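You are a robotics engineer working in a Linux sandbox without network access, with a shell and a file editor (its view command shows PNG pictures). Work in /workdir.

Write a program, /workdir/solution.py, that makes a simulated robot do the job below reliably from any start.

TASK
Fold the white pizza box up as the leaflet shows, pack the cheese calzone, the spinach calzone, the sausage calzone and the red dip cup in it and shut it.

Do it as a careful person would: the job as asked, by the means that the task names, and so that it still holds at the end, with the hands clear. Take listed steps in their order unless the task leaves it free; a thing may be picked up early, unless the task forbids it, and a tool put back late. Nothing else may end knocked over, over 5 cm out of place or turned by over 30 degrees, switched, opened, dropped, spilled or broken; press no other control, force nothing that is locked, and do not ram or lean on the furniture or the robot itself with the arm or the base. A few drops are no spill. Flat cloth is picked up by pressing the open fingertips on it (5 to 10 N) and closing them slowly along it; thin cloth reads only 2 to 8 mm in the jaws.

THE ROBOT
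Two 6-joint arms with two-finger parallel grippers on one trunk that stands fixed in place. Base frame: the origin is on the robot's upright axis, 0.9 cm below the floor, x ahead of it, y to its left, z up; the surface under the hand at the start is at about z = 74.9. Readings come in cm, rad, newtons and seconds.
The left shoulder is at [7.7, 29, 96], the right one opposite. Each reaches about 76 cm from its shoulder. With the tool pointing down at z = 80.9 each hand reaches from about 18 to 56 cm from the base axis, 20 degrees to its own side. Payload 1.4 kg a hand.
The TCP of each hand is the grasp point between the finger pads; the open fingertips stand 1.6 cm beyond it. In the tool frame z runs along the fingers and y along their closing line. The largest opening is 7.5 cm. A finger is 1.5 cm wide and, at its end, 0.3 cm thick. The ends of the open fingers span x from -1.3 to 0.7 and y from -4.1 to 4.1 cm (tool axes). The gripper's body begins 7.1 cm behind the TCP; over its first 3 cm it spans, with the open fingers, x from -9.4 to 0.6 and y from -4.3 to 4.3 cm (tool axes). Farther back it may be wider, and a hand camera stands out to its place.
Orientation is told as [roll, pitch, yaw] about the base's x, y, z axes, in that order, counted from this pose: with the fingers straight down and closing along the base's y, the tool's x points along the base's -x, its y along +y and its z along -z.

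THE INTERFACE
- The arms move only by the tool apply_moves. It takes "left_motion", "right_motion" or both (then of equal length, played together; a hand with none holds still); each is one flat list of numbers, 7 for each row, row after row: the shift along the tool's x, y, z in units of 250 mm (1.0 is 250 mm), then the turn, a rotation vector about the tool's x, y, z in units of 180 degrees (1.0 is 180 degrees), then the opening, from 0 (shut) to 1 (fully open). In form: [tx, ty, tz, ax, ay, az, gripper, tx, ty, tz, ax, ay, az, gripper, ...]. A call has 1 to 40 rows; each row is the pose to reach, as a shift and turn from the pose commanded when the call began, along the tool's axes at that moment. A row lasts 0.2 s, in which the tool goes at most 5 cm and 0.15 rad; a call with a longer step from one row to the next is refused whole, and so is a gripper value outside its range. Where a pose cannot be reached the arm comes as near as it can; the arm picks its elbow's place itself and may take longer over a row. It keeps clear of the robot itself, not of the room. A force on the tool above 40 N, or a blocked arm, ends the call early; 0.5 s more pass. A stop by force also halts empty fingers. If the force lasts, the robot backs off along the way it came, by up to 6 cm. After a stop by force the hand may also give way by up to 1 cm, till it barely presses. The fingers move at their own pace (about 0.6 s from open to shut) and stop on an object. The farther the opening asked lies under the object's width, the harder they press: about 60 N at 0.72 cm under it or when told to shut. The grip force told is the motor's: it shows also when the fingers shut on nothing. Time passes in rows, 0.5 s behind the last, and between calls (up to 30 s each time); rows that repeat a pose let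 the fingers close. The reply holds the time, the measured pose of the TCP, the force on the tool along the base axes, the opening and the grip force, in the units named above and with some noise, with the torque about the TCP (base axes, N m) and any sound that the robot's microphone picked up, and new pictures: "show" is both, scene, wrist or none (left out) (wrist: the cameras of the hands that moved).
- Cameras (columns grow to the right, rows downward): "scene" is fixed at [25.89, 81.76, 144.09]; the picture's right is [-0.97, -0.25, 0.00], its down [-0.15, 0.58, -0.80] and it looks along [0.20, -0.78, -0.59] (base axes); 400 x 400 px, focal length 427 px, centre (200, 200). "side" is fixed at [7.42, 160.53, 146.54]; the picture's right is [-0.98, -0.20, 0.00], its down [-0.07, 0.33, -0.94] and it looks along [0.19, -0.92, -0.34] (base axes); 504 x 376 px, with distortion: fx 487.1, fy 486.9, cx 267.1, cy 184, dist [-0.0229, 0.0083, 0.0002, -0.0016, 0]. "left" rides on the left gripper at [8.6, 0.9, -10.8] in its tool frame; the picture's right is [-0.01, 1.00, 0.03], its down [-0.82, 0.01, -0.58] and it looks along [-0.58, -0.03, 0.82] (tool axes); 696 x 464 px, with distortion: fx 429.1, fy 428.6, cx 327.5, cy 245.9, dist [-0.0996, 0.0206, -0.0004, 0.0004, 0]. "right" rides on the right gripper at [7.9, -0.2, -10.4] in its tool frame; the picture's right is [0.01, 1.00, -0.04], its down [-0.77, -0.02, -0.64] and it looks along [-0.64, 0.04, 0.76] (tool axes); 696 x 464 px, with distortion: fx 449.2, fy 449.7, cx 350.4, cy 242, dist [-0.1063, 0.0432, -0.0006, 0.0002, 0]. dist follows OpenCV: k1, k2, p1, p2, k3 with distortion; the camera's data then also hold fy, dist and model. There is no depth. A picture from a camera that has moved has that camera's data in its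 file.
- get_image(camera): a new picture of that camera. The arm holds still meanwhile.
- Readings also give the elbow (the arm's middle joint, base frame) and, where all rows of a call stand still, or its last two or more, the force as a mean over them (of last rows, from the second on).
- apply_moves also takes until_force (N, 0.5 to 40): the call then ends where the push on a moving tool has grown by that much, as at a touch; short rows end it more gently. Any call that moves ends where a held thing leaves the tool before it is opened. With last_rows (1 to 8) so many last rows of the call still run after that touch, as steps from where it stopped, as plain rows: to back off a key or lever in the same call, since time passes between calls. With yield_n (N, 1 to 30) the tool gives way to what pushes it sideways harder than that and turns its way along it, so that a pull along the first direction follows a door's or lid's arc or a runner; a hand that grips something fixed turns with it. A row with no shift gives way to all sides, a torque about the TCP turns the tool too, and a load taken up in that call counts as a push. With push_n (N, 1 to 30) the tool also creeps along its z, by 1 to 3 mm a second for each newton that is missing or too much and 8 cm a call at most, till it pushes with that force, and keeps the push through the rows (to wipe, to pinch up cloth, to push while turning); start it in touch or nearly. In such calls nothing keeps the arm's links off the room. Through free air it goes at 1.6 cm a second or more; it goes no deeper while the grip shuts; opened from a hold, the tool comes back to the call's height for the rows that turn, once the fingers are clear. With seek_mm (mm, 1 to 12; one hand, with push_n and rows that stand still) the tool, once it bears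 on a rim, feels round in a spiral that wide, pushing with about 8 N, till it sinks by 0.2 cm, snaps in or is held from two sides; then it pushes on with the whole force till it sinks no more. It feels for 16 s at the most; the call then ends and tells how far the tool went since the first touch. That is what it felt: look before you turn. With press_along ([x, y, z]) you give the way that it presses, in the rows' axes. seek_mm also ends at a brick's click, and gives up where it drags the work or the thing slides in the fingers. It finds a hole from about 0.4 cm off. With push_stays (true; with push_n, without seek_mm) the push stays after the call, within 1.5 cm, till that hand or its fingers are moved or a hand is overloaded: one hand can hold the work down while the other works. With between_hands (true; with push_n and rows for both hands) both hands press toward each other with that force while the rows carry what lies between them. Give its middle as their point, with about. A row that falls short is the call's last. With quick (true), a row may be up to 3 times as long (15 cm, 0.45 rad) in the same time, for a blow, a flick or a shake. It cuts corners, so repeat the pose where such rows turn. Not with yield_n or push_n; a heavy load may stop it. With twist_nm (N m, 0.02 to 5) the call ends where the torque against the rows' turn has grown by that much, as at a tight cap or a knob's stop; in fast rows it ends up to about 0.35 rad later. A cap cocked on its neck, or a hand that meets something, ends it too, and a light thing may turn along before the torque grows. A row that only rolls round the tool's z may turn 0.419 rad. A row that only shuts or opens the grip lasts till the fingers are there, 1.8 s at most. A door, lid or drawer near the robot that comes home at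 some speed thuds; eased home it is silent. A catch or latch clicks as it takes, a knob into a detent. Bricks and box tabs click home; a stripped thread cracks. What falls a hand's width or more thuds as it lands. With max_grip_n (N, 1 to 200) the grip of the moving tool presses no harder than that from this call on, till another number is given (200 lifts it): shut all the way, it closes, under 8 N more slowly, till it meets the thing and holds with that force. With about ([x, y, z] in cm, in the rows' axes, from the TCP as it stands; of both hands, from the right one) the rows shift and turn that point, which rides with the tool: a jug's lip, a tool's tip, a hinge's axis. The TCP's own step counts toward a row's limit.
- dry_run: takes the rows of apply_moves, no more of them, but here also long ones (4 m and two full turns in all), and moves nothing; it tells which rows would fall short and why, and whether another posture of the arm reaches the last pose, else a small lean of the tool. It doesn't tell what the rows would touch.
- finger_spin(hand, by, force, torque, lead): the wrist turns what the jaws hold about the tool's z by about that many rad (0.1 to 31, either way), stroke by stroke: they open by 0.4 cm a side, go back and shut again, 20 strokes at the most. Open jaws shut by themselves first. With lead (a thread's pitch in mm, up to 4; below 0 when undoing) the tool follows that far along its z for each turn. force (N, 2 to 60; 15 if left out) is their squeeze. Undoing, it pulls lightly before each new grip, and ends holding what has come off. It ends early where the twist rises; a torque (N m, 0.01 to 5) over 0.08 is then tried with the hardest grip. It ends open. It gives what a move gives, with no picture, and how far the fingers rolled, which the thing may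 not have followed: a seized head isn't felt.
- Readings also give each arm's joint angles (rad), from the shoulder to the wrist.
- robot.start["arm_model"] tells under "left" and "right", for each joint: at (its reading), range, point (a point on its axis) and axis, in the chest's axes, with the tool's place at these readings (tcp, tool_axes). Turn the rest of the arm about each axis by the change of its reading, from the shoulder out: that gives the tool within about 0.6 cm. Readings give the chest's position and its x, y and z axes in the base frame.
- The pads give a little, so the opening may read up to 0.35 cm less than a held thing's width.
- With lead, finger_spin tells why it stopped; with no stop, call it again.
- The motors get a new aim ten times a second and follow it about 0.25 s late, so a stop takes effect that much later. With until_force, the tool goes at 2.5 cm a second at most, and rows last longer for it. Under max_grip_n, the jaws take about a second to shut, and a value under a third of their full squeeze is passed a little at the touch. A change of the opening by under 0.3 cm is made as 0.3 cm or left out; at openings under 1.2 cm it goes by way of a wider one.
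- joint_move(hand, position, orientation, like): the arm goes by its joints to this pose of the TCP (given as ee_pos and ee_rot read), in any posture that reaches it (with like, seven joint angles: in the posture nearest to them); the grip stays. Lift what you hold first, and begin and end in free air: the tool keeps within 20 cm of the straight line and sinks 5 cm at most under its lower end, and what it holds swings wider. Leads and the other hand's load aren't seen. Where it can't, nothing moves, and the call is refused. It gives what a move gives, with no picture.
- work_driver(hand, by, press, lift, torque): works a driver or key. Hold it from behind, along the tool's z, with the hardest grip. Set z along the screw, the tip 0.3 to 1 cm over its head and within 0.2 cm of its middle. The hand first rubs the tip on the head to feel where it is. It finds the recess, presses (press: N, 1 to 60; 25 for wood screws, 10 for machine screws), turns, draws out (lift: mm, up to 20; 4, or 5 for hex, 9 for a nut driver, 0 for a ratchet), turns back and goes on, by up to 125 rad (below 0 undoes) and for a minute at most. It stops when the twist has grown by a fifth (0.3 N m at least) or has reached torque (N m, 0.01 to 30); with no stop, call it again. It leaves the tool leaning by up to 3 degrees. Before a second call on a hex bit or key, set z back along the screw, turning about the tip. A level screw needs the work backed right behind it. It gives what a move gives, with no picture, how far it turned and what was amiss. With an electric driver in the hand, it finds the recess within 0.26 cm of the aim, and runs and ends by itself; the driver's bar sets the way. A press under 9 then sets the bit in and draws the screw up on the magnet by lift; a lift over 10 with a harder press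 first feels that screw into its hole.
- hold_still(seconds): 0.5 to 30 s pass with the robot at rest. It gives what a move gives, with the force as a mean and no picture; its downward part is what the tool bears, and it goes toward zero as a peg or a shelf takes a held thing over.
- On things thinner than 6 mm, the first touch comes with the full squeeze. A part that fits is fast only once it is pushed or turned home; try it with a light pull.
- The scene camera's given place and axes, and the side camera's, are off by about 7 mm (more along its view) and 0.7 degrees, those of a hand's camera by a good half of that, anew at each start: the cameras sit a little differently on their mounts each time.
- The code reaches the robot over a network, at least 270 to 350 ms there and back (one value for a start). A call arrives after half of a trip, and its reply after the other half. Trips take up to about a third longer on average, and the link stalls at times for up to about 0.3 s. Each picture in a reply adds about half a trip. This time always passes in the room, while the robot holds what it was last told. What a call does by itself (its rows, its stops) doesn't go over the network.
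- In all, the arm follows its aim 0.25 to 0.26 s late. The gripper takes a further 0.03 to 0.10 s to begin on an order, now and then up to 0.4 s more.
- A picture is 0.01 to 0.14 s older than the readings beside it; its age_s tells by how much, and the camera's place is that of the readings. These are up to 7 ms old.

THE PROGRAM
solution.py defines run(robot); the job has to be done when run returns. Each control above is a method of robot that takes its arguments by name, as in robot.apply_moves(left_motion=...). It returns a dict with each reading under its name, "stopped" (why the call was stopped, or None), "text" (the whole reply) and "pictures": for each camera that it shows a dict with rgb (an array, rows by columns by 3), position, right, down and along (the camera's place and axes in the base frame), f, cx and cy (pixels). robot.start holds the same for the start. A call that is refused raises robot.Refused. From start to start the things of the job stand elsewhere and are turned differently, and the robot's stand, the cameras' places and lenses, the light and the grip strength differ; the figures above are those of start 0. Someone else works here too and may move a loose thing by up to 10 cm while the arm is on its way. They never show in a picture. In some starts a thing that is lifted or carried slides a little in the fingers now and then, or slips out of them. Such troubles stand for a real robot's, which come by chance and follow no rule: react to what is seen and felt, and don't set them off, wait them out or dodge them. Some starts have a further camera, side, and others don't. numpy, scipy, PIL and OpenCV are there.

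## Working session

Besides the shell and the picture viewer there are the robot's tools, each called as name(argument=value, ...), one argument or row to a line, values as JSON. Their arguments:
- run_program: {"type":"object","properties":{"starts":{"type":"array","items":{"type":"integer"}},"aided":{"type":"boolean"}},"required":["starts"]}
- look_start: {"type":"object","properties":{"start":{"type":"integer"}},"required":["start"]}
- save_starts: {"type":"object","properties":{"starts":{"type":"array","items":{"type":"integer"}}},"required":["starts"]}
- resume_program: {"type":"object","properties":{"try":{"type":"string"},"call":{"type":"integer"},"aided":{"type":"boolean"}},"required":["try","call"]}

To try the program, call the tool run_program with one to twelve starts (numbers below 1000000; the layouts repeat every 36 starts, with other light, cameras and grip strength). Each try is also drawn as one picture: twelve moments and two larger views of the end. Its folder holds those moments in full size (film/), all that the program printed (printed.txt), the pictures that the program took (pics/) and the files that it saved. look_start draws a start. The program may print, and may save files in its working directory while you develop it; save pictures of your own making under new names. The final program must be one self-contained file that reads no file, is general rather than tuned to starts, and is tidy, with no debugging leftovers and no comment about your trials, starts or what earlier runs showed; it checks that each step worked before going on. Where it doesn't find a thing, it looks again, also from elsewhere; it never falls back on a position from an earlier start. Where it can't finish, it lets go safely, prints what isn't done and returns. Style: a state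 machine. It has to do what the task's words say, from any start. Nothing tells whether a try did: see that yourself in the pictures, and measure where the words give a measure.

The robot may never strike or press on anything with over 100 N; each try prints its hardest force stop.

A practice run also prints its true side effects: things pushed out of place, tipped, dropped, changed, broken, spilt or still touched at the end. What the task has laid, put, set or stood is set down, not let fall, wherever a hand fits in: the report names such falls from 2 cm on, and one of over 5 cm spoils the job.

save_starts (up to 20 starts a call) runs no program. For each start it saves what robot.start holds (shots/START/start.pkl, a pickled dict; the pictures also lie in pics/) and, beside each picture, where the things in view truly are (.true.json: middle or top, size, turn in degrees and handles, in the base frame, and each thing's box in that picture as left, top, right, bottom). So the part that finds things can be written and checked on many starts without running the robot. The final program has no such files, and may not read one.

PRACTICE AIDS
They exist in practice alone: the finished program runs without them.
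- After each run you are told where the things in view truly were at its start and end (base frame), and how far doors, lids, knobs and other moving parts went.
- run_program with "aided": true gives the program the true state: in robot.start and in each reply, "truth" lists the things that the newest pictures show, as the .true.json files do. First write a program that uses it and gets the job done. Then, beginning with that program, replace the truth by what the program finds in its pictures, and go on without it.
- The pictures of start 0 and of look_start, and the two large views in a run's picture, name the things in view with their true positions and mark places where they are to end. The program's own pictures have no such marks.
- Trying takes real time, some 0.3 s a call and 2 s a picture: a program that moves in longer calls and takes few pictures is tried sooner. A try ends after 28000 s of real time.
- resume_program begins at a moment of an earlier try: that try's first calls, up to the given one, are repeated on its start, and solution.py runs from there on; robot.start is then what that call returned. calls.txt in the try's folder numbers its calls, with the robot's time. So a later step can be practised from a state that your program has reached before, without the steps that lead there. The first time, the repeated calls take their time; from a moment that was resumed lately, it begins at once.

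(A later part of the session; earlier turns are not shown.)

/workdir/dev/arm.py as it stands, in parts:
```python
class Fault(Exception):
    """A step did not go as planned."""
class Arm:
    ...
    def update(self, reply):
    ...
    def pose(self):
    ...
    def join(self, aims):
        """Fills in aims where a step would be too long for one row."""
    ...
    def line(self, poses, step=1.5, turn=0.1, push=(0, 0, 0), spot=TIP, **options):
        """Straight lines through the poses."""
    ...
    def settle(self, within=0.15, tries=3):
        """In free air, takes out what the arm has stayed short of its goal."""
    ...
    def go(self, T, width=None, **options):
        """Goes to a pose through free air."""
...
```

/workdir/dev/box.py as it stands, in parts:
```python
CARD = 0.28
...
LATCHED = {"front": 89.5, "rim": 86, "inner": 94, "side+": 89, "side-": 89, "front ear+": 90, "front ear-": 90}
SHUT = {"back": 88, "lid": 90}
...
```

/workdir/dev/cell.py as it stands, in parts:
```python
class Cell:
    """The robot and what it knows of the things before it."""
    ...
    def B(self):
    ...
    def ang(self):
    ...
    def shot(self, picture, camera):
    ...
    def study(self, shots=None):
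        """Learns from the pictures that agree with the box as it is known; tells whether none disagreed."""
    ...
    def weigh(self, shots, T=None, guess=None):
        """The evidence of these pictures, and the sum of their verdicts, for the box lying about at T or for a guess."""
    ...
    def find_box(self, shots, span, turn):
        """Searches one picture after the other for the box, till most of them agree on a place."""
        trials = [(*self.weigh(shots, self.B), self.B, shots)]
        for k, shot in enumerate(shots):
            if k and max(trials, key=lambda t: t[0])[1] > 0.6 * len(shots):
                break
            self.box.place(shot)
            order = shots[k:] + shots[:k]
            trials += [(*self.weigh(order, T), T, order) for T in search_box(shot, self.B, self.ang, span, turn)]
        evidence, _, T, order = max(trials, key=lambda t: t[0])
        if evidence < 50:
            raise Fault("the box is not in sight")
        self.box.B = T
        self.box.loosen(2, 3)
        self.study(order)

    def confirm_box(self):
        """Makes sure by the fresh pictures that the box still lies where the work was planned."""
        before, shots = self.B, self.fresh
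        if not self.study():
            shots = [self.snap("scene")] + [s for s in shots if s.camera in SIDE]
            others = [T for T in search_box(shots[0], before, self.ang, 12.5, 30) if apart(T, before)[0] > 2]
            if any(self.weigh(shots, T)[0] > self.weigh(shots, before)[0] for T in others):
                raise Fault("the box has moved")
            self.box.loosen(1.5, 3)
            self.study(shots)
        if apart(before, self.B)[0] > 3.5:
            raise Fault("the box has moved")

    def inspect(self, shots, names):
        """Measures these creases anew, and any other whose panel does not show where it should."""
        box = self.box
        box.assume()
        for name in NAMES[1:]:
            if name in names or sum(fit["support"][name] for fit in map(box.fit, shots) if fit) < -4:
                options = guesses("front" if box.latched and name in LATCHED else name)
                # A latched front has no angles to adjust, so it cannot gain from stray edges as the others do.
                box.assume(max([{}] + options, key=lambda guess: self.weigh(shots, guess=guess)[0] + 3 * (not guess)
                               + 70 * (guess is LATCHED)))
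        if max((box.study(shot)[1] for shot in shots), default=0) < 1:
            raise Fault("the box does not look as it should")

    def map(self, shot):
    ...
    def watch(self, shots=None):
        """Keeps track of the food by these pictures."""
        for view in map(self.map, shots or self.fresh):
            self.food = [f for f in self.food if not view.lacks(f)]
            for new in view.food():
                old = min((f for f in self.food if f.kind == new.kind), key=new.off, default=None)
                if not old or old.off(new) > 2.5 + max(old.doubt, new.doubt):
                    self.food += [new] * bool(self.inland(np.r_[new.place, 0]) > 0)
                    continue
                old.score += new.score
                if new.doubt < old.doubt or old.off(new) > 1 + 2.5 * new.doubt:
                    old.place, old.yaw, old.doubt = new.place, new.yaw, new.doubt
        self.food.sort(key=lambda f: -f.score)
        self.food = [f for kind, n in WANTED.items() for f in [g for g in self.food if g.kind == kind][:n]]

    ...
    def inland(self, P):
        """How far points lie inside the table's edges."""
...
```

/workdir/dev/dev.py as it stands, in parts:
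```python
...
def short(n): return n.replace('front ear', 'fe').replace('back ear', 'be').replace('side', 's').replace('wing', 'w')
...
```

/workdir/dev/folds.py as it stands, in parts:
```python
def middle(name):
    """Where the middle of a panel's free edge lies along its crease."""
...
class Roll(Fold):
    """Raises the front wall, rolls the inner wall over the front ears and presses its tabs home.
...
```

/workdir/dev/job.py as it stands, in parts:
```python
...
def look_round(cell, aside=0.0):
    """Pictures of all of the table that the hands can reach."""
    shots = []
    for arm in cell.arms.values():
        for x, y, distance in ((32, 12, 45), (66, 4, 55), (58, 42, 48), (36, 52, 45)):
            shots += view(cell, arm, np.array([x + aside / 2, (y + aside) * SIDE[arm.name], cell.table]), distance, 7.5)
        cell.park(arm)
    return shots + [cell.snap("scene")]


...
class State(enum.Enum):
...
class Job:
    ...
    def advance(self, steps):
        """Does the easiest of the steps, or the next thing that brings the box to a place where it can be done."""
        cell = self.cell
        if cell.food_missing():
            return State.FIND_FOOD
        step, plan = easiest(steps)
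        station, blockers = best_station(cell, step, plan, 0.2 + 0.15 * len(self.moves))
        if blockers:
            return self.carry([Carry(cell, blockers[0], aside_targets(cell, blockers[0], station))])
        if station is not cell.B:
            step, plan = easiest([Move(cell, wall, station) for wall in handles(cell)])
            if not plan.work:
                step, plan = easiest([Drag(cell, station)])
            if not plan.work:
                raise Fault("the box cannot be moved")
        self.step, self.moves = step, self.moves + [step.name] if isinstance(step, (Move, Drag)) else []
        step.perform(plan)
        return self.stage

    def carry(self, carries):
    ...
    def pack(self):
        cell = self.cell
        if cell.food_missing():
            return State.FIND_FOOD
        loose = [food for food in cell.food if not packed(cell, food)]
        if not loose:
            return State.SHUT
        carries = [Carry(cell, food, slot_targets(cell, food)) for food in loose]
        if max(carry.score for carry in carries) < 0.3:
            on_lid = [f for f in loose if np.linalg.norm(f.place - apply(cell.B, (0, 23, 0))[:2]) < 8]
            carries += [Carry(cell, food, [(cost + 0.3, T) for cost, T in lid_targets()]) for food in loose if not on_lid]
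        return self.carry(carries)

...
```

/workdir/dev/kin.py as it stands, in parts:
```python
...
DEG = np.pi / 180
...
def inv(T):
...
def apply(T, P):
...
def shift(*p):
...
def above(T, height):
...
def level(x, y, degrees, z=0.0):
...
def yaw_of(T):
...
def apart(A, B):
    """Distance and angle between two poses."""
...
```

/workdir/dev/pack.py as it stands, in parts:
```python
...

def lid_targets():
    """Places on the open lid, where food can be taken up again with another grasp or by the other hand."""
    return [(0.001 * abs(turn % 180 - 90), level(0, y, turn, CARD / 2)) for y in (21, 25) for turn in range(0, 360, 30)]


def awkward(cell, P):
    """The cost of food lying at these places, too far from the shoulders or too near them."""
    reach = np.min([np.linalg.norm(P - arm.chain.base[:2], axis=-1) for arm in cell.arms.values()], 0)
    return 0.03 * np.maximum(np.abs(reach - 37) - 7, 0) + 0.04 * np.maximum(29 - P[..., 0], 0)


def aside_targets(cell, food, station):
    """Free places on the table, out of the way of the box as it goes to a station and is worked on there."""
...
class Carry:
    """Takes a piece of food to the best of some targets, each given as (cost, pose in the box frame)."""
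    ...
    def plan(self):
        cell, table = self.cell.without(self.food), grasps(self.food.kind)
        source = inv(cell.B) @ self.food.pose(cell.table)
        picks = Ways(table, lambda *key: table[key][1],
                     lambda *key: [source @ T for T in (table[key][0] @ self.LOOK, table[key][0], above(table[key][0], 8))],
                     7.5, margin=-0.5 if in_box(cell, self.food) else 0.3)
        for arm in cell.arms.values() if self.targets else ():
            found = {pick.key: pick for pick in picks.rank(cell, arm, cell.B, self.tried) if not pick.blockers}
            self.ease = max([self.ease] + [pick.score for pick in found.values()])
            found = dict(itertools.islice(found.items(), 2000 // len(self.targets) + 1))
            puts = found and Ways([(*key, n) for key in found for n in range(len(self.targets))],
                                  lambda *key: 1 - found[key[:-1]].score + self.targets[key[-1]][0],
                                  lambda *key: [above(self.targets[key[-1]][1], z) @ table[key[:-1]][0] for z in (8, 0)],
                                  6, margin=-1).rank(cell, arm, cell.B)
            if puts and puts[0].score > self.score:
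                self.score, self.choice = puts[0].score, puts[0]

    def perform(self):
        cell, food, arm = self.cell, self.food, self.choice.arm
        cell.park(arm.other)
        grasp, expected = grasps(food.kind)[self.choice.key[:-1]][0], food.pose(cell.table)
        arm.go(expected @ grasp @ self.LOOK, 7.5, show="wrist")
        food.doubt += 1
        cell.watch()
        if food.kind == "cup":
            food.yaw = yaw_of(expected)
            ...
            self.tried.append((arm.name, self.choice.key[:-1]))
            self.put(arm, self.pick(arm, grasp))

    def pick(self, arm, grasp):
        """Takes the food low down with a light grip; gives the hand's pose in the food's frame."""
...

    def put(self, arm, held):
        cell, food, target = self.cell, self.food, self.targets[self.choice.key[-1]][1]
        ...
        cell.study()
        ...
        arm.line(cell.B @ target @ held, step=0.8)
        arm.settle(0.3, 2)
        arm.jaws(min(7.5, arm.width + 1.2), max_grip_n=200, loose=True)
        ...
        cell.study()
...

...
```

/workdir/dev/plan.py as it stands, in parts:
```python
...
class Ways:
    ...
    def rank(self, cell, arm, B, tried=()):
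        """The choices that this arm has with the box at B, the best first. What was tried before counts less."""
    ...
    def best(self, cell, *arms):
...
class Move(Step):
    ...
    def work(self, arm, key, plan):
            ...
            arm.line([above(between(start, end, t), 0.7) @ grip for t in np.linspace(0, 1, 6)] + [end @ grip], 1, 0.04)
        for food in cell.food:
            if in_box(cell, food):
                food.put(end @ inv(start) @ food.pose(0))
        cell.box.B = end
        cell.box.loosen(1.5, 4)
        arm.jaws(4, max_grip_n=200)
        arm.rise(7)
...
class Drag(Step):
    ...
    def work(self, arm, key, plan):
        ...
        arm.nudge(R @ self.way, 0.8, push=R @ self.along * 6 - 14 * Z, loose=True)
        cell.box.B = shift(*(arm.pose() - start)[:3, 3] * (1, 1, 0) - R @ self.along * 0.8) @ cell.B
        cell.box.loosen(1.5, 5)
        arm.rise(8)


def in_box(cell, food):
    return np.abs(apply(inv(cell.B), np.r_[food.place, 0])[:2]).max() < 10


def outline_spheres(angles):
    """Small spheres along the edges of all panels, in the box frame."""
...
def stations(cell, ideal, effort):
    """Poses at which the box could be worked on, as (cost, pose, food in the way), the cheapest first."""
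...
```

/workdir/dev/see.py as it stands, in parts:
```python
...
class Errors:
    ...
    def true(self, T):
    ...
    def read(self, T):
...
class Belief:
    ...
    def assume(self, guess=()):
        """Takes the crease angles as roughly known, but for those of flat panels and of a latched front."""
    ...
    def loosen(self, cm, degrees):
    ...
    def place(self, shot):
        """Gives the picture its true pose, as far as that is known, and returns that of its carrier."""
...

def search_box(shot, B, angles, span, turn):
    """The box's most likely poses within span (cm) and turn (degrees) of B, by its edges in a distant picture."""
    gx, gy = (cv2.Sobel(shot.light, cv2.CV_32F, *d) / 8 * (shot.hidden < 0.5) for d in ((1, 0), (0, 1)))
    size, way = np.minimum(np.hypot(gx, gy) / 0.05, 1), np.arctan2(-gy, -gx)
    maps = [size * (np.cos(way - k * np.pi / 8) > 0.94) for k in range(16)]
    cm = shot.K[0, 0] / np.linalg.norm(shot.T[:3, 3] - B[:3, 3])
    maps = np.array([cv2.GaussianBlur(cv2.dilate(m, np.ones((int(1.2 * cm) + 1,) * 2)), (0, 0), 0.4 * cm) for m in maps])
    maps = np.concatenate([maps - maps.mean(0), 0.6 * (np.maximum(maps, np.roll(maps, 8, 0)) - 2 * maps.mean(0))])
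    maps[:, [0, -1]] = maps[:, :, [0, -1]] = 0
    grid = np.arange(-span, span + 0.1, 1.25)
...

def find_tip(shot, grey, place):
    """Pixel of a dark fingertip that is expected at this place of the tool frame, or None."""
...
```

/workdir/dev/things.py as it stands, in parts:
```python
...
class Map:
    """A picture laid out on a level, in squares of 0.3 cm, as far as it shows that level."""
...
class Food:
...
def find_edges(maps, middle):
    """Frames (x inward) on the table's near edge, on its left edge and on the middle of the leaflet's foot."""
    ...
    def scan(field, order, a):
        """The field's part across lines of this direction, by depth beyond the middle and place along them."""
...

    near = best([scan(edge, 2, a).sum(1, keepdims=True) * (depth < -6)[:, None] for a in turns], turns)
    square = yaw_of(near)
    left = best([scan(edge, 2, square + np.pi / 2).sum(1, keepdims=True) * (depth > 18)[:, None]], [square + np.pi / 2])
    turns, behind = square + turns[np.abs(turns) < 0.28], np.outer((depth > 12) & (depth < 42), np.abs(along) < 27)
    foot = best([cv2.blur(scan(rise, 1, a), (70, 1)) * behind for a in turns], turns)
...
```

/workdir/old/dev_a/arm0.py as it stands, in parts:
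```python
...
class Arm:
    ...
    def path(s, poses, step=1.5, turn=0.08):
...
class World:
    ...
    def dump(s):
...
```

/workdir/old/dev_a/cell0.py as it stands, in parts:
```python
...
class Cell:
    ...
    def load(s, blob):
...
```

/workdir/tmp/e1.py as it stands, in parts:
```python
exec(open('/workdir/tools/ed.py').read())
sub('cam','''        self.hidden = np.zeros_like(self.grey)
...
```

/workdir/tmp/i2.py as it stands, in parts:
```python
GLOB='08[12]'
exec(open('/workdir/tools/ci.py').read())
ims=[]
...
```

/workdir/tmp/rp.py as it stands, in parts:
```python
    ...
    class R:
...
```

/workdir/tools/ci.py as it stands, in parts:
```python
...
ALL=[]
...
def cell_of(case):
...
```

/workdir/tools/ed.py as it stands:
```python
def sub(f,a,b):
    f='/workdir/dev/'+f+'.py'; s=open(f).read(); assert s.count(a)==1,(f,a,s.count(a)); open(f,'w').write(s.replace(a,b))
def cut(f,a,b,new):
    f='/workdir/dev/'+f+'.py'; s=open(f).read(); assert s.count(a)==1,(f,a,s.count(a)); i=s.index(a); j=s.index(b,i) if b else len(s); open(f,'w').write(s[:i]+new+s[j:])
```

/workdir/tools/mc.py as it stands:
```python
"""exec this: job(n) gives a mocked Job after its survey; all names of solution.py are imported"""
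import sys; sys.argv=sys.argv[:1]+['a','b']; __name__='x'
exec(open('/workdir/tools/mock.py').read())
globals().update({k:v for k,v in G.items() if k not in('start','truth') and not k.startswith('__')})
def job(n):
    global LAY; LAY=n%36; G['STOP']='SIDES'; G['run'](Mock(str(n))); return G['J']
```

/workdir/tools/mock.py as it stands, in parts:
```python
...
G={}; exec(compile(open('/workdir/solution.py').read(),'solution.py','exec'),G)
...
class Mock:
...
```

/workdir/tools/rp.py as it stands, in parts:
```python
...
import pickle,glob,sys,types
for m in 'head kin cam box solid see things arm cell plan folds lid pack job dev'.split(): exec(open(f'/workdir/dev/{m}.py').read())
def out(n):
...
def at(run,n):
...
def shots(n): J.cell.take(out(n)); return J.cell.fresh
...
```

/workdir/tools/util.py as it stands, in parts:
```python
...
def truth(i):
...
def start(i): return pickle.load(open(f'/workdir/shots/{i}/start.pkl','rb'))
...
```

```bash
cd /workdir; python3 - <<'E'
exec(open('/workdir/tools/ed.py').read())
sub('things','''    near = best([scan(edge, 2, a).sum(1, keepdims=True) * (depth < -6)[:, None] for a in turns], turns)
    square = yaw_of(near)
    left = best([scan(edge, 2, square + np.pi / 2).sum(1, keepdims=True) * (depth > 18)[:, None]], [square + np.pi / 2])
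''','''    nears = np.array([scan(edge, 2, a).sum(1) * (depth < -6) for a in turns])
    lefts = np.array([scan(edge, 2, a + np.pi / 2).sum(1) * (depth > 18) for a in turns])
    k = (nears.max(1) + lefts.max(1)).argmax()
    # A near edge that does not show clearly lies under the robot's trunk.
    square, hidden = turns[k], 22 * (np.abs(depth + middle[0] - 14) < 0.3)
    near = best(np.maximum(nears[k], hidden)[None, :, None], [square])
    left = best(lefts[k][None, :, None], [square + np.pi / 2])
''')
sub('cell','bool(self.inland(np.r_[new.place, 0]) > 0)','bool(self.inland(np.r_[new.place, 0]) > -4)')
E
cat > tmp/f6.py <<'E'
exec(open('/workdir/tools/rp.py').read())
import json
TAB=pickle.load(open('/workdir/tools/tables.pkl','rb'))
for lay in range(36):
    try: M,B,acc,F=pickle.load(open(f'/workdir/tmp/edge{lay}.pkl','rb'))
    except FileNotFoundError: continue
    for m in M: m.colour=m.colour.astype(np.float32); m.shown=m.shown.astype(np.float32)
    E=find_edges(M,B[:2,3]); T={}; TAB[lay]=E
    for f in glob.glob(f'/workdir/shots/{lay}/pics/*.true.json'):
        d=json.load(open(f)); T.update({t['name']:t for t in (d if isinstance(d,list) else d['things'])})
    l=T.get('leaflet')
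    print(lay,round(apply(inv(E[0]),B[:3,3])[0]),round(yaw_of(E[0])/DEG),round(apply(inv(E[1]),B[:3,3])[0]),l and (apply(inv(E[2]),l['centre'])[:2].round(),round((l['yaw']+90-yaw_of(E[2])/DEG))),end=' | ')
pickle.dump(TAB,open('/workdir/tools/tables.pkl','wb'))
E
python3 tmp/f6.py | sed 's/array//g;s/  */ /g'
```

```text
1 20 -5 40 None | 2 15 2 45 None | 3 17 -10 47 None | 4 17 7 48 None | 5 14 4 40 None | 7 20 14 51 None | 8 15 -8 38 None | 9 27 0 49 None | 10 23 -14 42 None | 11 14 6 39 None | 12 13 -13 49 None | 13 17 14 60 None | 15 21 10 54 None | 18 18 2 40 None | 20 13 15 62 None | 22 19 4 40 None | 25 12 4 47 None | 26 21 7 45 None | 28 16 10 46 None | 29 16 2 46 None | 30 16 10 44 None | 33 19 -34 52 (([10., -1.]), 0) | 
```

```bash
cd /workdir; cat > tmp/f7.py <<'E'
exec(open('/workdir/tools/rp.py').read())
TAB=pickle.load(open('/workdir/tools/tables.pkl','rb')); ims=[]
for lay in (13,20,25,26,5,15):
    M,B,acc,F=pickle.load(open(f'/workdir/tmp/edge{lay}.pkl','rb')); im=acc[:,:,::-1].copy(); E=TAB[lay]
    px=lambda P:((P[:,:2]-Map.LOW)/.3).astype(np.int32)
    for T in E[:2]: cv2.polylines(im,[px(apply(T,np.array([(0,-99,0),(0,99,0.)])))],0,(0,255,0),1)
    cv2.polylines(im,[px(apply(E[2],np.array([(0,-22,0),(0,22,0.),(20,22,0),(20,-22,0)])))],1,(0,0,255),1)
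    ims.append(np.rot90(im[::-1]))
cv2.imwrite('tmp/a.png',cv2.resize(np.vstack([np.hstack(ims[:3]),np.hstack(ims[3:])]),None,fx=.8,fy=.8,interpolation=cv2.INTER_AREA))
E
python3 tmp/f7.py
```

```text
(no output)
```

View /workdir/tmp/a.png

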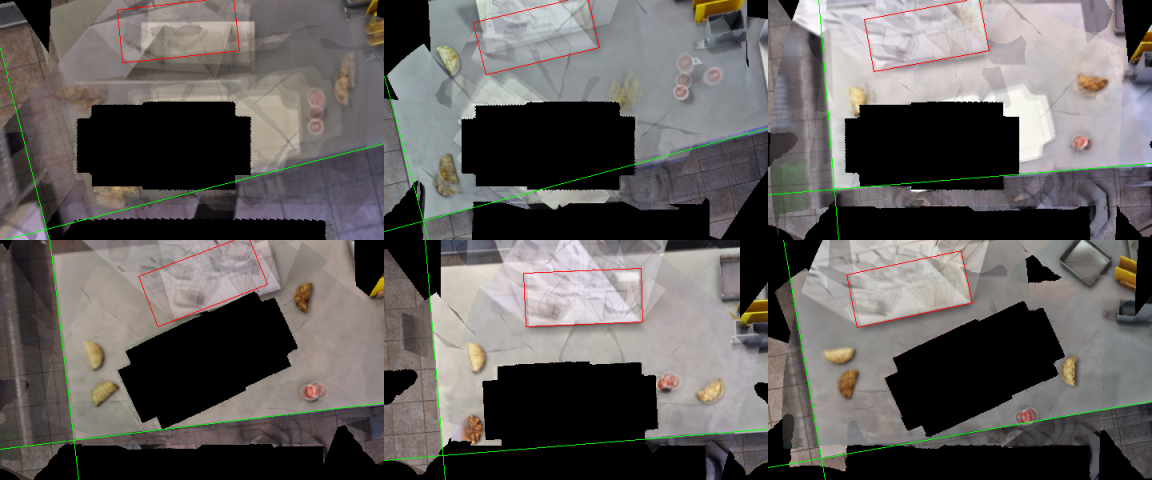

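```bash
cd /workdir; cat > tmp/f8.py <<'E'
exec(open('/workdir/tools/rp.py').read())
J=at('082_start15',595); c=J.cell
print({short(n):(round(a),round(R.tru[n])) for n,a in c.ang.items() if abs(a-R.tru[n])>5}, c.B[:3,3].round(1), yaw_of(c.B)/DEG)
S=[s for n in range(596,608) for s in shots(n)]; print([s.camera for s in S])
T={t['name']:t for t in out(607)['truth']}; print([(k[16:],t.get('now',t['centre'])) for k,t in T.items() if k[16:] in ('','lid','back wall')], T['white pizza box']['yaw'])
cv2.imwrite('tmp/a.png',cv2.resize(np.hstack([cv2.copyMakeBorder(s.rgb[:,:,::-1],0,464-s.rgb.shape[0],0,0,0) for s in S]),None,fx=.6,fy=.6,interpolation=cv2.INTER_AREA))
E
python3 tmp/f8.py; ./ln 082_start15 'Lid|MISR' 200 | tail -5;  ./ln 082_start12 'Lid|MISR|FAULT|RECOV' 200 | tail -14
```

```text
{} [43.  14.4 73.9] 179.33289439568856
['left', 'right', 'scene']
[('', [45.4, 26.1, 73.8]), ('', [40.4, 29.5, 74.9]), ('', [49.9, 23.2, 74.9]), ('', [41.0, 19.8, 74.9]), ('', [50.3, 30.7, 75.2]), ('back wall', 32.5)] 173.0
== 082_start15
[565] 549 LiftLid lid r(1,29,1,-20,0) l(-20,1) v0.65 ^7 back=6(4) lid=-4(0) flap=86(82) w+=90(92) w-=93(94) be+=87(91) be-=85(84) | 42.9 14.6 179 e-0.6,-0.2,-0
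[595]   MISREAD front=90(14) rim=89(3) inner=90(9) back=32(88) lid=2(66)
[595] 565 ShutLid lid r(20,-1,-4,13) l(-10,1) v0.84 ^16 back=32(32) lid=2(2) flap=86(82) w+=90(92) w-=93(93) be+=88(90) be-=85(85) | 43.0 14.4 179 e2.4,11.7,-6
== 082_start12
[124]   MISREAD be+=-36(0)
[362] FAULT FRONT left arm: joint 4 at its end (1 is at the shoulder)
[375] RECOVER [39.2 10.4 74.8] 172 ([39.3, 10.6, 74.5], 173.0) inland 11.8 ca[45. 42.] ca[ 33. -48.] ca[70. 27.] cu[ 45. -44.]
[588] 572 LiftLid lid r(1,29,1,-20,0) l(-30,1) v0.65 ^7 back=6(3) lid=-4(0) flap=86(82) w+=86(87) w-=93(93) be+=91(90) be-=87(87) | 43.2 14.9 177 e-0.1,0.3,1
[599] 588 ShutLid lid r(30,-1,0,11.5) l(0,1) v0.83 ^0 back=6(3) lid=-4(0) flap=86(82) w+=86(87) w-=93(93) be+=91(90) be-=87(87) | 43.2 14.8 177 e-0.1,0.5,1
[599] FAULT SHUT right arm: stopped in row 6 (right hand): the force on the tool passed its limit at 40 N (the readings are fro
[613] RECOVER [43.  14.7 74.9] 178 ([43.1, 15.3, 74.5], 178.0) inland 14.6 ca[38. 18.] ca[47. 20.] ca[48. 10.] cu[38. 10.]
[629] 613 LiftLid lid r(1,26,1,-20,0) l(-30,1) v0.43 ^8 back=7(0) lid=-4(0) flap=86(83) w+=86(83) w-=93(88) be+=91(89) be-=87(85) | 43.2 14.7 177 e0.0,0.5,1
[653] 638 LiftLid lid r(1,29,1,0,10) l(0,1) v0.54 ^7 back=8(6) lid=-3(0) flap=86(88) w+=86(89) w-=93(93) be+=91(89) be-=87(86) | 39.4 1.2 178 e0.3,0.5,0
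[684]   MISREAD back=26(64) lid=-2(55)
[684] 653 ShutLid lid r(10,-1,4,13) l(-20,1) v0.86 ^10 back=26(26) lid=-2(-2) flap=86(86) w+=86(89) w-=92(92) be+=91(89) be-=88(87) | 39.4 1.1 178 e-0.8,14.0,19
[684] FAULT SHUT the box does not look as it should
[696] RECOVER [38.4 15.2 74.8] 196 ([38.6, 15.1, 74.5], -163.0) inland 10.0 ca[35.  5.] ca[43.  6.] ca[44. -3.] cu[34. -4.]
```

View /workdir/tmp/a.png

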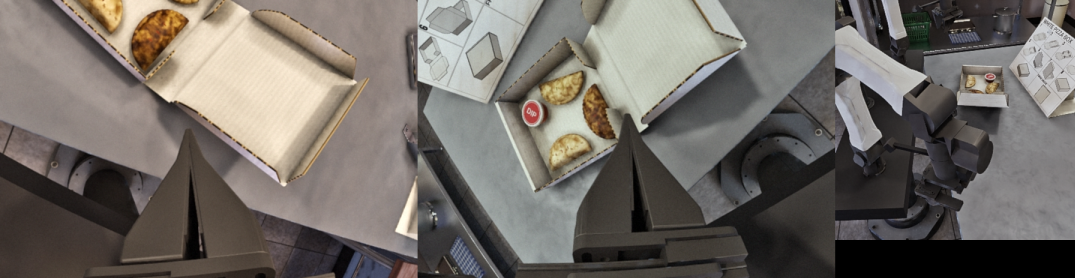

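```bash
cd /workdir; cat >> tmp/f8.py <<'E'
f=lambda T:f'{T[0,3]:.0f},{T[1,3]:.0f},{yaw_of(T)/DEG%360:.0f}'
S=S[2:]+S[:2]; Tt=level(45.4,26.1,173,c.B[2,3]); print('true',c.weigh(S,Tt),[c.weigh([s],Tt) for s in S], c.box.doubt)
for k,s in enumerate(S):
    print(s.camera,[(f(T),c.weigh(S[k:]+S[:k],T).round()) for T in search_box(s,c.B,c.ang,15,45)])
E
python3 tmp/f8.py | tail -4 | sed 's/array//g;s/  */ /g'
```

```text
true [605.67425908 3. ] [([107.1519953, 1. ]), ([210.41886538, 1. ]), ([276.98193047, 1. ])] {'base': 0.0, 'front': 0.0, 'rim': 0.0, 'inner': 0.0, 'back': 4.5, 'lid': 4.5, 'flap': 4.5, 'side+': 0.0, 'wing+': 4.5, 'back ear+': 4.5, 'front ear+': 0.0, 'side-': 0.0, 'wing-': 4.5, 'back ear-': 4.5, 'front ear-': 0.0}
scene [('42,2,173', ([-116., -1.])), ('42,2,155', ([-88., -3.])), ('37,3,134', ([-112., -3.])), ('28,11,224', ([-134., -3.]))]
left [('58,29,209', ([45., -2.])), ('57,29,212', ([-11., -2.])), ('55,29,215', ([-4., -2.])), ('54,29,218', ([23., -2.]))]
right [('45,1,161', ([-46., -3.])), ('50,2,194', ([-28., -3.])), ('55,3,206', ([-51., -3.]))]
```

```bash
cd /workdir; cat > tmp/f9.py <<'E'
GLOB='08[12]'
exec(open('/workdir/tools/ci.py').read())
if len(sys.argv)>2: exec(open(sys.argv[2]).read())
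rng=np.random.default_rng(0); res={}; t0=time.time()
for case in ALL[int(sys.argv[1])::8]+[c for c in ALL if 'Lid' in c['step']][int(sys.argv[1])::2]:
    if not case['b']: continue
    c,S=cell_of(case); tru=case['tru']; lat=tru['rim']>65 and tru['front']>80
    ang={**tru,**(LATCHED if lat else {})}; Tt=level(*case['b']['centre'][:2],case['b']['yaw'],c.B[2,3])
    stage='lid' if 'Lid' in case['step'] else 'latched' if lat else 'early'
    for s in S:
        c.box.place(s); B=shift(*rng.uniform(-10,10,2),0)@Tt@level(0,0,rng.uniform(-25,25))
        P=search_box(s,B,ang,15,45); ok=[apart(T,Tt)[0]<3 and apart(T,Tt)[1]<.11 for T in P]
        res.setdefault(stage,[]).append(ok.index(True) if any(ok) else 9)
print({k:''.join(map(str,v)) for k,v in res.items()},round((time.time()-t0)/sum(map(len,res.values())),2))
E
for k in 0 1; do OMP_NUM_THREADS=1 python3 tmp/f9.py $k & done; wait
```

```text
{'early': '00000999990099099090909290099999900009000000009990001000990091990019', 'latched': '100000090009900900', 'lid': '09090000099993'} 0.6
{'early': '000901000900119000990000990990090091919100000000929090000109990000', 'latched': '9990000000000091000990', 'lid': '20009091999999'} 0.59
```

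```bash
cd /workdir; cat > tmp/v.py <<'E'
import os
SG,W,TH,NB,MM=map(float,os.environ['P'].split(','))
src=open('/workdir/dev/see.py').read(); src=src[src.index('def search_box'):src.index('def find_tip')]
src=src.replace("    cm = shot.K[0, 0] / np.linalg.norm(shot.T[:3, 3] - B[:3, 3])\n","").replace("    gx, gy = (cv2.Sobel(shot.light,","    cm = shot.K[0, 0] / np.linalg.norm(shot.T[:3, 3] - B[:3, 3])\n    white = cv2.GaussianBlur(shot.light - W * shot.warmth, (0, 0), SG * cm) * np.hypot(1, SG * cm)\n    gx, gy = (cv2.Sobel(np.float32(white),").replace("/ 0.05, 1)","/ TH, 1)").replace("0.6 * (np.max","NB * (np.max").replace("maps - maps.mean(0)","maps - MM * maps.mean(0)").replace("- 2 * maps.mean","- 2 * MM * maps.mean")
exec(src)
E
t(){ echo "$1 $(P=$1 OMP_NUM_THREADS=1 python3 tmp/f9.py 0 tmp/v.py)"; }; (t .15,0,.05,.6,1; t .15,1,.05,.6,1; t .2,1,.1,1,1) & (t .15,1,.1,1,.5;  t .25,1,.1,1,.5; t .15,.5,.05,1,.5); wait
```

```text
.15,1,.1,1,.5 {'early': '000000000000000000000000000000000000000000000000100000000001000000', 'latched': '0000000900000000000000', 'lid': '00000000001000'} 0.58
.15,0,.05,.6,1 {'early': '000000000900009000000000000000010001000100000000900090000001990000', 'latched': '9990000000000090000000', 'lid': '00000091919939'} 0.58
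.25,1,.1,1,.5 {'early': '000000000000000000000000000000000000000000000000900000000001000090', 'latched': '0000000000000000000000', 'lid': '00000000009000'} 0.58
.15,1,.05,.6,1 {'early': '000000000900002001010000000900010000000100000000900991000001990010', 'latched': '9900000000000090000000', 'lid': '00000000999939'} 0.58
.15,.5,.05,1,.5 {'early': '000000000200000000000000000000010000000000000000900000000001000090', 'latched': '0000000900000000000000', 'lid': '00000000009010'} 0.57
.2,1,.1,1,1 {'early': '000000000900009000000000000000000000000100000000900990000001900020', 'latched': '0000000000000000000000', 'lid': '00000000999009'} 0.57
```

```bash
cd /workdir; cat tools/util.py | head -20; cat > tmp/f10.py <<'E'
exec(open('/workdir/tools/rp.py').read()); sys.path.insert(0,'/workdir/tools'); import util
if len(sys.argv)>1: exec(open(sys.argv[1]).read())
res=''
for n in range(36):
    c=Cell(types.SimpleNamespace(start=util.start(n))); b=util.truth(n).get('white pizza box')
    if not b: res+='-'; continue
    Tt=level(*b['centre'][:2],b['yaw'],74.3); s=[s for s in c.fresh if s.camera=='scene'][0]
    ok=[apart(T,Tt)[0]<3.5 and apart(T,Tt)[1]<.11 for T in search_box(s,c.B,c.ang,26,180)]; res+=str(ok.index(True) if any(ok) else 9)
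print(res)
E
export OMP_NUM_THREADS=1; t(){ echo "$1 $(P=$1 python3 tmp/f9.py 1 tmp/v.py)"; }; (t .15,1,.1,1,.5; python3 tmp/f10.py ) & (t .15,1,.1,1,.3; P=.15,1,.1,1,.4 python3 tmp/f10.py tmp/v.py); wait
```

```text
import json,glob,pickle,numpy as np,cv2
np.set_printoptions(precision=3,suppress=True,linewidth=200)
def truth(i):
    T={}
    for f in glob.glob(f'/workdir/shots/{i}/pics/*.true.json'):
        for t in json.load(open(f))['things']: T[t['name']]=t
    return T
def start(i): return pickle.load(open(f'/workdir/shots/{i}/start.pkl','rb'))
def loadpic(f):
    c=json.load(open(f[:-4]+'.json'))
    for k in ('position','right','down','along','dist'):
        if k in c: c[k]=np.array(c[k],float)
    c['rgb']=cv2.imread(f)[:,:,::-1].copy()
    return c
def proj(c,P):
    P=np.asarray(P,float)-c['position']
    z=P@c['along']; x=P@c['right']/z; y=P@c['down']/z
    if 'dist' in c:
        k1,k2,p1,p2,k3=c['dist']; r=x*x+y*y; s=1+k1*r+k2*r*r+k3*r**3
        x,y=x*s+2*p1*x*y+p2*(r+2*x*x),y*s+p1*(r+2*y*y)+2*p2*x*y
.15,1,.1,1,.5 {'early': '00000000000000000000000000000000000000000000000000000000000000000010', 'latched': '000000001000000000', 'lid': '00000000000000'} 0.59
.15,1,.1,1,.3 {'early': '00000000000000000000000000000000000000000000000000000000000000000010', 'latched': '000000000000009000', 'lid': '00000000000000'} 0.59
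001000000000000000000000900000000900
001000000000000000000000900000000900
```

```bash
cd /workdir; python3 - <<'E'
exec(open('/workdir/tools/ed.py').read())
cut('see','    gx, gy = (cv2.Sobel(shot.light','    maps[:, [0, -1]]','''    cm = shot.K[0, 0] / np.linalg.norm(shot.T[:3, 3] - B[:3, 3])
    white = cv2.GaussianBlur(shot.light - shot.warmth, (0, 0), 0.15 * cm)
    gx, gy = (cv2.Sobel(white, cv2.CV_32F, *d) * (shot.hidden < 0.5) for d in ((1, 0), (0, 1)))
    size, way = np.minimum(1.25 * np.hypot(gx, gy) * float(np.hypot(1, 0.15 * cm)), 1), np.arctan2(-gy, -gx)
    maps = [size * (np.cos(way - k * np.pi / 8) > 0.94) for k in range(16)]
    maps = np.array([cv2.GaussianBlur(cv2.dilate(m, np.ones((int(1.2 * cm) + 1,) * 2)), (0, 0), 0.4 * cm) for m in maps])
    maps = np.concatenate([maps - maps.mean(0) / 2, np.maximum(maps, np.roll(maps, 8, 0)) - maps.mean(0)])
''')
E
grep -n -A3 'np.concatenate(\[maps' dev/see.py; cat > tmp/f11.py <<'E'
GLOB='08[124]'
exec(open('/workdir/tools/ci.py').read())
rng=np.random.default_rng(0)
for case in [c for c in ALL if 'ShutLid' in c['step'] or 'lid' in c['names'] and c['tru']['back']>20][int(sys.argv[1])::2]:
    c,S=cell_of(case); tru=case['tru']; Tt=level(*case['b']['centre'][:2],case['b']['yaw'],c.B[2,3]); o=[]
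    for hyp in ((6,0),(90,74),(88,90)):
        c.box.assume({**tru,**LATCHED,'back':hyp[0],'lid':hyp[1]}); B=shift(*rng.uniform(-8,8,2),0)@Tt@level(0,0,rng.uniform(-15,15)); r=''; bad=-999
        for s in S:
            c.box.place(s); P=search_box(s,B,c.ang,15,45); ok=[apart(T,Tt)[0]<3 and apart(T,Tt)[1]<.11 for T in P]; r+=str(ok.index(True) if any(ok) else 9)
            bad=max([bad]+[c.weigh(S,T)[0] for T in P if apart(T,Tt)[0]>5])
        o.append(f'{r} {c.weigh(S,Tt)[0]:.0f}/{bad:.0f}')
    c.box.assume({**tru,**LATCHED})
    print(case['id'],round(tru['back']),round(tru['lid']),c.weigh(S,Tt).round(),*o,sep=' | ')
E
export OMP_NUM_THREADS=1; python3 tmp/f11.py 0 & python3 tmp/f11.py 1; wait
```

```text
281:    maps = np.concatenate([maps - maps.mean(0) / 2, np.maximum(maps, np.roll(maps, 8, 0)) - maps.mean(0)])
282-    maps[:, [0, -1]] = maps[:, :, [0, -1]] = 0
283-    grid = np.arange(-span, span + 0.1, 1.25)
284-    moves = np.array([(x, y, 0) for x in grid for y in grid])
82.12:613 | 6 | -4 | [418.   2.] | 00 419/-33 | 93 84/89 | 20 111/7
82.12:696 | 26 | -2 | [405.   2.] | 00 405/-37 | 99 144/13 | 29 239/41
82.22:610 | 30 | -2 | [295.   2.] | 00 254/-55 | 09 146/1 | 91 166/43
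84.15:599 | 88 | 94 | [244.   2.] | 10 137/-39 | 09 185/-32 | 90 233/-86
82.12:684 | 26 | -2 | [392.   2.] | 00 390/-75 | 99 169/45 | 10 172/157
82.15:595 | 32 | 2 | [235.   0.] | 90 158/28 | 99 65/70 | 91 22/-4
82.22:625 | 30 | -2 | [391.   2.] | 90 384/-61 | 00 150/-13 | 99 155/12
84.15:603 | 88 | 94 | [161.   2.] | 00 147/-40 | 90 130/-12 | 00 191/-65
```

```bash
cd /workdir; python3 - <<'E'
exec(open('/workdir/tools/ed.py').read())
cut('cell','        trials = [(*self.weigh(shots, self.B), self.B, shots)]','    def confirm_box','''        lids = [{}] + [SHUT, {"back": 10, "lid": 0}] * int(self.ang["back"] > 12)
        trials = [(*self.weigh(shots, self.B, lid), self.B, lid, shots) for lid in lids]
        for k, shot in enumerate(shots):
            if k and max(trials, key=lambda t: t[0])[1] > 0.6 * len(shots):
                break
            self.box.place(shot)
            order = shots[k:] + shots[:k]
            trials += [(*self.weigh(order, T, lid), T, lid, order)
                       for lid in lids for T in search_box(shot, self.B, {**self.ang, **lid}, span, turn)]
        evidence, _, T, lid, order = max(trials, key=lambda t: t[0])
        if evidence < 50:
            raise Fault("the box is not in sight")
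        self.box.assume(lid)
        self.shift_box(T)
        self.study(order)

    def shift_box(self, T):
        """Takes note that the box, with what lies in it, has come to about this pose."""
        for food in filter(self.in_box, self.food):
            food.put(T @ inv(self.B) @ food.pose(0))
        self.box.B = T
        self.box.loosen(2, 3.5)

    def in_box(self, food):
        return np.abs(apply(inv(self.B), np.r_[food.place, 0])[:2]).max() < 10

''')
sub('cell','''        box = self.box
        box.assume()
''','''        box, before = self.box, dict(self.ang)
        box.assume()
''')
sub('cell','''            raise Fault("the box does not look''','''            box.assume(before)
            raise Fault("the box does not look''')
sub('plan','''        for food in cell.food:
            if in_box(cell, food):
                food.put(end @ inv(start) @ food.pose(0))
        cell.box.B = end
        cell.box.loosen(1.5, 4)
''','''        cell.shift_box(end)
''')
sub('plan','''        cell.box.B = shift(*(arm.pose() - start)[:3, 3] * (1, 1, 0) - R @ self.along * 0.8) @ cell.B
        cell.box.loosen(1.5, 5)
''','''        cell.shift_box(shift(*(arm.pose() - start)[:3, 3] * (1, 1, 0) - R @ self.along * 0.8) @ cell.B)
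''')
sub('plan','''def in_box(cell, food):
    return np.abs(apply(inv(cell.B), np.r_[food.place, 0])[:2]).max() < 10


''','')
import re
for m in ('plan','pack','job','lid'):
    s=open(f'/workdir/dev/{m}.py').read(); open(f'/workdir/dev/{m}.py','w').write(re.sub(r'(?<![.\w])in_box\(((?:self\.)?cell), ',r'\1.in_box(',s))
E
grep -H "has moved" runs/0[5678]*/notes.txt | cut -c1-90; ./mk x3; ./mockall; sort -n tmp/m0.txt tmp/m1.txt | grep -v 'END CHECK faults 0' | cut -c1-200;  sort -n tmp/m0.txt tmp/m1.txt | awk '{printf "%s:%s/%s ",$1,$10,$12}'
```

```text
runs/068_start11/notes.txt:[149] FAULT SIDES the box has moved
runs/072_start18/notes.txt:[288] FAULT FRONT the box has moved
runs/075_start18/notes.txt:[261] FAULT EARS the box has moved
runs/080_start3/notes.txt:[45] FAULT 22 the box has moved
runs/080_start3/notes.txt:[54] FAULT 15 the box has moved
runs/082_start22/notes.txt:[613] FAULT SHUT the box has moved
0 [96] END SIDES faults 3 cpu 5 moves 1 carries 0 FAULT SIDES a calzone is out of reach
Not done: fold the ears in, roll the front wall over the ears, fold the lid's wings and flap, pack the food, shut the lid, check the shut box. Last trouble: it did not work in several tries.
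Not done: fold the sides up, fold the ears in, roll the front wall over the ears, fold the lid's wings and flap, pack the food, shut the lid, check the shut box. Last trouble: it did not work in sever
6 [228] END EARS faults 0 cpu 22 moves 2 carries 1
31 [164] END EARS faults 3 cpu 8 moves 1 carries 0 FAULT EARS a calzone is out of reach
32 [151] END SIDES faults 0 cpu 17 moves 0 carries 0
35 [236] END FRONT faults 3 cpu 10 moves 2 carries 1 FAULT FRONT the front is out of reach
0:1/0 Not:wall/the Not:in,/the 1:3/5 2:4/6 3:6/5 4:3/5 5:7/6 6:2/1 7:5/5 8:4/5 9:5/6 10:5/6 11:6/7 12:5/4 13:4/4 14:9/4 15:3/5 16:8/6 17:5/5 18:4/4 19:4/4 20:4/6 21:4/5 22:2/7 23:4/6 24:4/6 25:2/7 26:5/4 27:4/6 28:7/5 29:4/5 30:6/5 31:1/0 32:0/0 33:8/5 34:6/4 35:2/1 
```

```bash
cd /workdir; cat > tmp/f12.py <<'E'
import pickle,glob,numpy as np,os
for d in sorted(glob.glob('/workdir/runs/0[78]*')):
    if not os.path.exists(d+'/log.pkl'): continue
    L=pickle.load(open(d+'/log.pkl','rb')); last={}; ev=[]
    for e in L:
        for t in e['out'].get('truth',[]):
            n=t['name']
            if n=='white pizza box' or 'calzone' in n or 'dip' in n or n=='leaflet':
                p=np.array(t['centre'])
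                if n in last and last[n][1]==e['n']-1 and np.linalg.norm(p-last[n][0])>2.5 and e['tag'].split('<')[0] in('go','settle','snap') and 'put' not in e['tag']: ev.append(f"{n[:6]}@{e['n']} {e['tag'][:14]} {np.linalg.norm(p-last[n][0]):.0f}")
                last[n]=p,e['n']
    if ev: print(d[-11:],len(L),*ev,sep=' | ')
E
python3 tmp/f12.py; for n in 0 6 31 32 35; do echo "== $n"; grep -v 'RECOVER' tmp/mock$n.txt | (head -1; echo) | cut -c1-170 | head -1; grep -v 'RECOVER\|FAULT\|END' tmp/mock$n.txt | tail -3 | cut -c1-150; done | sed 's/  */ /g'
```

```text
075_start15 | 616 | sausag@243 go<approach<wo 6
== 0
[20] SURVEY [38.6 2.3 75.1] 165 ([38.6, 2.3, 75.1], 165.0) inland 18.0 ca[63. 34.] ca[ 60. -46.] ca[37. 35.] cu[ 25. -42.] [0. 0. 0.] [0. 0. 0.]
[34] 20 Pinch s+ l(20,1,-6,36) v0.48 ^0 s+=0(19) be+=0(0) | 38.6 2.3 165
[41] 34 Drag back l(0,8,0,90) v0.98 ^0 back=-0(0) lid=0(0) | 45.5 9.0 165
[63] 41 Sweep s+ l(10,1,-3,-20,-20) r(-6,4,30,45,225) v0.59 sw178/8 ^0 s+=0(91) be+=0(0) | 45.5 9.0 165
== 6
[16] SURVEY [ 43.3 -10.7 73.7] 155 ([43.3, -10.7, 73.7], 155.0) inland 17.7 ca[40. 22.] ca[ 45. -64.] ca[55. 16.] cu[ 26. -58.] [0. 0. 0.] [0. 0. 0.]
[195] 177 Ear fe- l(15,315,225) r(0,26,0,0,180) v0.83 sw152/6 ^0 fe-=0(78) s-=0(91) | 38.0 6.0 177
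[213] 195 Ear be- r(30,90,270) l(0,-8,30,315,90) v0.73 sw169/7 ^0 be-=0(86) s-=0(91) | 38.0 6.0 177
[221] 213 Move s+ r(0,1,0,1) v1.00 ^0 s+=0(87) be+=0(0) | 40.5 3.0 177
== 31
[20] SURVEY [43.9 -0.5 74.9] 178 ([43.9, -0.5, 74.9], 178.0) inland 22.0 ca[26. 36.] ca[ 65. -23.] ca[51. 44.] cu[ 63. -50.] [0. 0. 0.] [0. 0. 0.]
[98] 77 Sweep s- r(40,-1,-6,-10,-10) l(6,0,15,270,225) v0.44 sw177/8 ^0 s-=0(91) be-=0(0) | 38.0 15.0 169
[112] 98 Pinch inner l(0,1,2.5,46) v0.96 ^0 inner=0(19) rim=-0(0) | 38.0 15.0 169
[130] 112 Ear be- r(30,90,270) l(6,-8,42,270,180) v0.73 sw169/7 ^0 be-=0(86) s-=0(91) | 38.0 15.0 169
== 32
[20] SURVEY [42.4 -8.6 73.4] 187 ([42.4, -8.6, 73.4], -173.0) inland 17.1 ca[74. 16.] ca[ 43. -61.] ca[44. 25.] cu[ 26. -40.] [0. 0. 0.] [0. 0. 0.]
[129] 122 Rake sau [50. 24.] r(140,6,1.5,51,210,330) v0.70
[136] 129 Rake sau [45. 28.] r(320,6,1.5,51,240,150) v0.70
[144] 136 Rake sau [50. 24.] l(120,11,1.5,42,120,300) v0.61
== 35
[16] SURVEY [51. 15.6 74.6] 176 ([51.0, 15.6, 74.6], 176.0) inland 13.8 ca[46. 47.] ca[71. 42.] ca[ 43. -33.] cu[ 53. -48.] [0. 0. 0.] [0. 0. 0.]
[166] 147 Ear be+ l(15,270,90) r(6,26,42,90,180) v0.75 sw169/7 ^0 be+=0(86) s+=0(87) | 43.0 9.0 185
[184] 166 Ear fe+ l(30,270,90) r(6,26,0,0,180) v0.74 sw152/6 ^0 fe+=-0(78) s+=0(87) | 43.0 9.0 185
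[202] 184 Ear be- r(30,45,135) l(0,-8,15,0,180) v0.63 sw169/7 ^0 be-=0(86) s-=0(91) | 43.0 9.0 185
```

```bash
cd /workdir; python3 - <<'E'
exec(open('/workdir/tools/ed.py').read())
cut('pack','def lid_targets','def awkward','''def on_lid(cell, food):
    return (np.abs(apply(inv(cell.B), np.r_[food.place, 0])[:2] - (0, 24)) < (10, 14)).all()


def lid_targets(cell, cost):
    """Places on the open lid, where food can be taken up again with another grasp or by the other hand."""
    return [(cost + 0.001 * abs(turn % 180 - 90), level(0, y, turn, CARD / 2))
            for y in (21, 25) for turn in range(0, 360, 30) if not any(on_lid(cell, f) for f in cell.food)]


''')
cut('job','            on_lid = [f for f','        return self.carry(carries)','''            carries += [Carry(cell, food, lid_targets(cell, 0.3)) for food in loose]
''')
sub('job','''        if blockers:
            return self.carry([Carry(cell, blockers[0], aside_targets(cell, blockers[0], station))])
''','''        for food in [f for f in cell.food if on_lid(cell, f) or cell.in_box(f) and self.stage is not State.SHUT] + blockers:
            return self.carry([Carry(cell, food, targets) for targets in (aside_targets(cell, food, station), lid_targets(cell, 0.8))])
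''')
sub('pack','''        for arm in cell.arms.values() if self.targets else ():''','''        for arm in cell.arms.values():''')
sub('pack','''            found = dict(itertools.islice(found.items(), 2000 // len(self.targets) + 1))
''','''            found = dict(itertools.islice(found.items(), len(self.targets) and 2000 // len(self.targets) + 1))
''')
cut('pack','    def put(self, arm, held):','        arm.settle(0.3, 2)','''    def put(self, arm, held, target):
        cell, food = self.cell, self.food
        arm.line(above(target, 6.8) @ held)
        arm.settle(0.4)
        arm.line(target @ held, step=0.8)
''')
sub('pack','''            self.put(arm, self.pick(arm, grasp))
''','''            self.bring(arm, self.pick(arm, grasp))

    def bring(self, arm, held):
        """Sets the food down at its target or, if the box is no longer there, where it came from."""
        cell, target = self.cell, self.targets[self.choice.key[-1]][1]
        arm.go(cell.B @ above(target, 8) @ held, show="wrist")
        try:
            cell.confirm_box()
        except Fault:
            arm.go(self.food.pose(cell.table + 8) @ held)
            self.put(arm, held, self.food.pose(cell.table + CARD))
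            raise
        self.put(arm, held, cell.B @ target)
''')
E
./mk x3; export OMP_NUM_THREADS=1; python3 tools/mock.py 0 6 | cut -c1-150 & python3 tools/mock.py 31 32 | cut -c1-150; wait; cat > tmp/f13.py <<'E'
exec(open('/workdir/tools/mc.py').read())
LAY=35; G['STOP']='FRONT'; G['run'](Mock('35')); c=G['J'].cell; s=Roll(c)
print([(T[:2,3].round(),round(yaw_of(T)/DEG)) for T in c.edges+[c.leaflet[0]]],c.B[:2,3],yaw_of(c.B)/DEG,{short(n):a for n,a in c.ang.items()})
S=list(stations(c,s.STATION,.2)); print(len(S),[(round(B[0,3]),round(B[1,3]),round(yaw_of(B)/DEG%360),[len(s.ways.rank(c,a,B)) for a in c.arms.values()]) for _,B,_ in S[:24]])
E
python3 tmp/f13.py
```

```text
31 [164] END EARS faults 3 cpu 8 moves 1 carries 0 FAULT EARS a calzone is out of reach
32 [89] END SIDES faults 3 cpu 3 moves 0 carries 0 FAULT SIDES a calzone is out of reach
0 [580] END CHECK faults 0 cpu 27 moves 5 carries 8
6 [144] END EARS faults 3 cpu 7 moves 0 carries 2 FAULT EARS a calzone is out of reach
[(array([37., 16.]), -3), (array([54., 70.]), -93), (array([79., -2.]), 4)] [43.  9.] -175.00000000000003 {'base': 0.0, 'front': 0.0, 'rim': 0.0, 'inner': 19, 'back': 0.0, 'lid': 0.0, 'flap': 0.0, 's+': 87, 'w+': 0.0, 'be+': 86.5, 'fe+': 78.0, 's-': 91.0, 'w-': 0.0, 'be-': 86.5, 'fe-': 78.0}
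245 [(43, 9, 185, [0, 0]), (43, 9, 177, [0, 0]), (43, 6, 177, [0, 0]), (46, 9, 177, [0, 0]), (43, 9, 185, [0, 0]), (46, 3, 177, [0, 0]), (46, 15, 177, [0, 0]), (43, 6, 185, [0, 0]), (48, 6, 177, [0, 0]), (48, 12, 177, [0, 0]), (43, 0, 177, [0, 0]), (46, 6, 185, [0, 0]), (46, 12, 185, [0, 0]), (46, 6, 169, [0, 0]), (46, 12, 169, [0, 0]), (50, 9, 177, [0, 0]), (43, 3, 185, [0, 0]), (48, 9, 185, [0, 0]), (48, 9, 169, [0, 0]), (50, 3, 177, [0, 0]), (50, 15, 177, [0, 0]), (48, 0, 177, [0, 0]), (48, 18, 177, [0, 0]), (43, 6, 193, [0, 0])]
```

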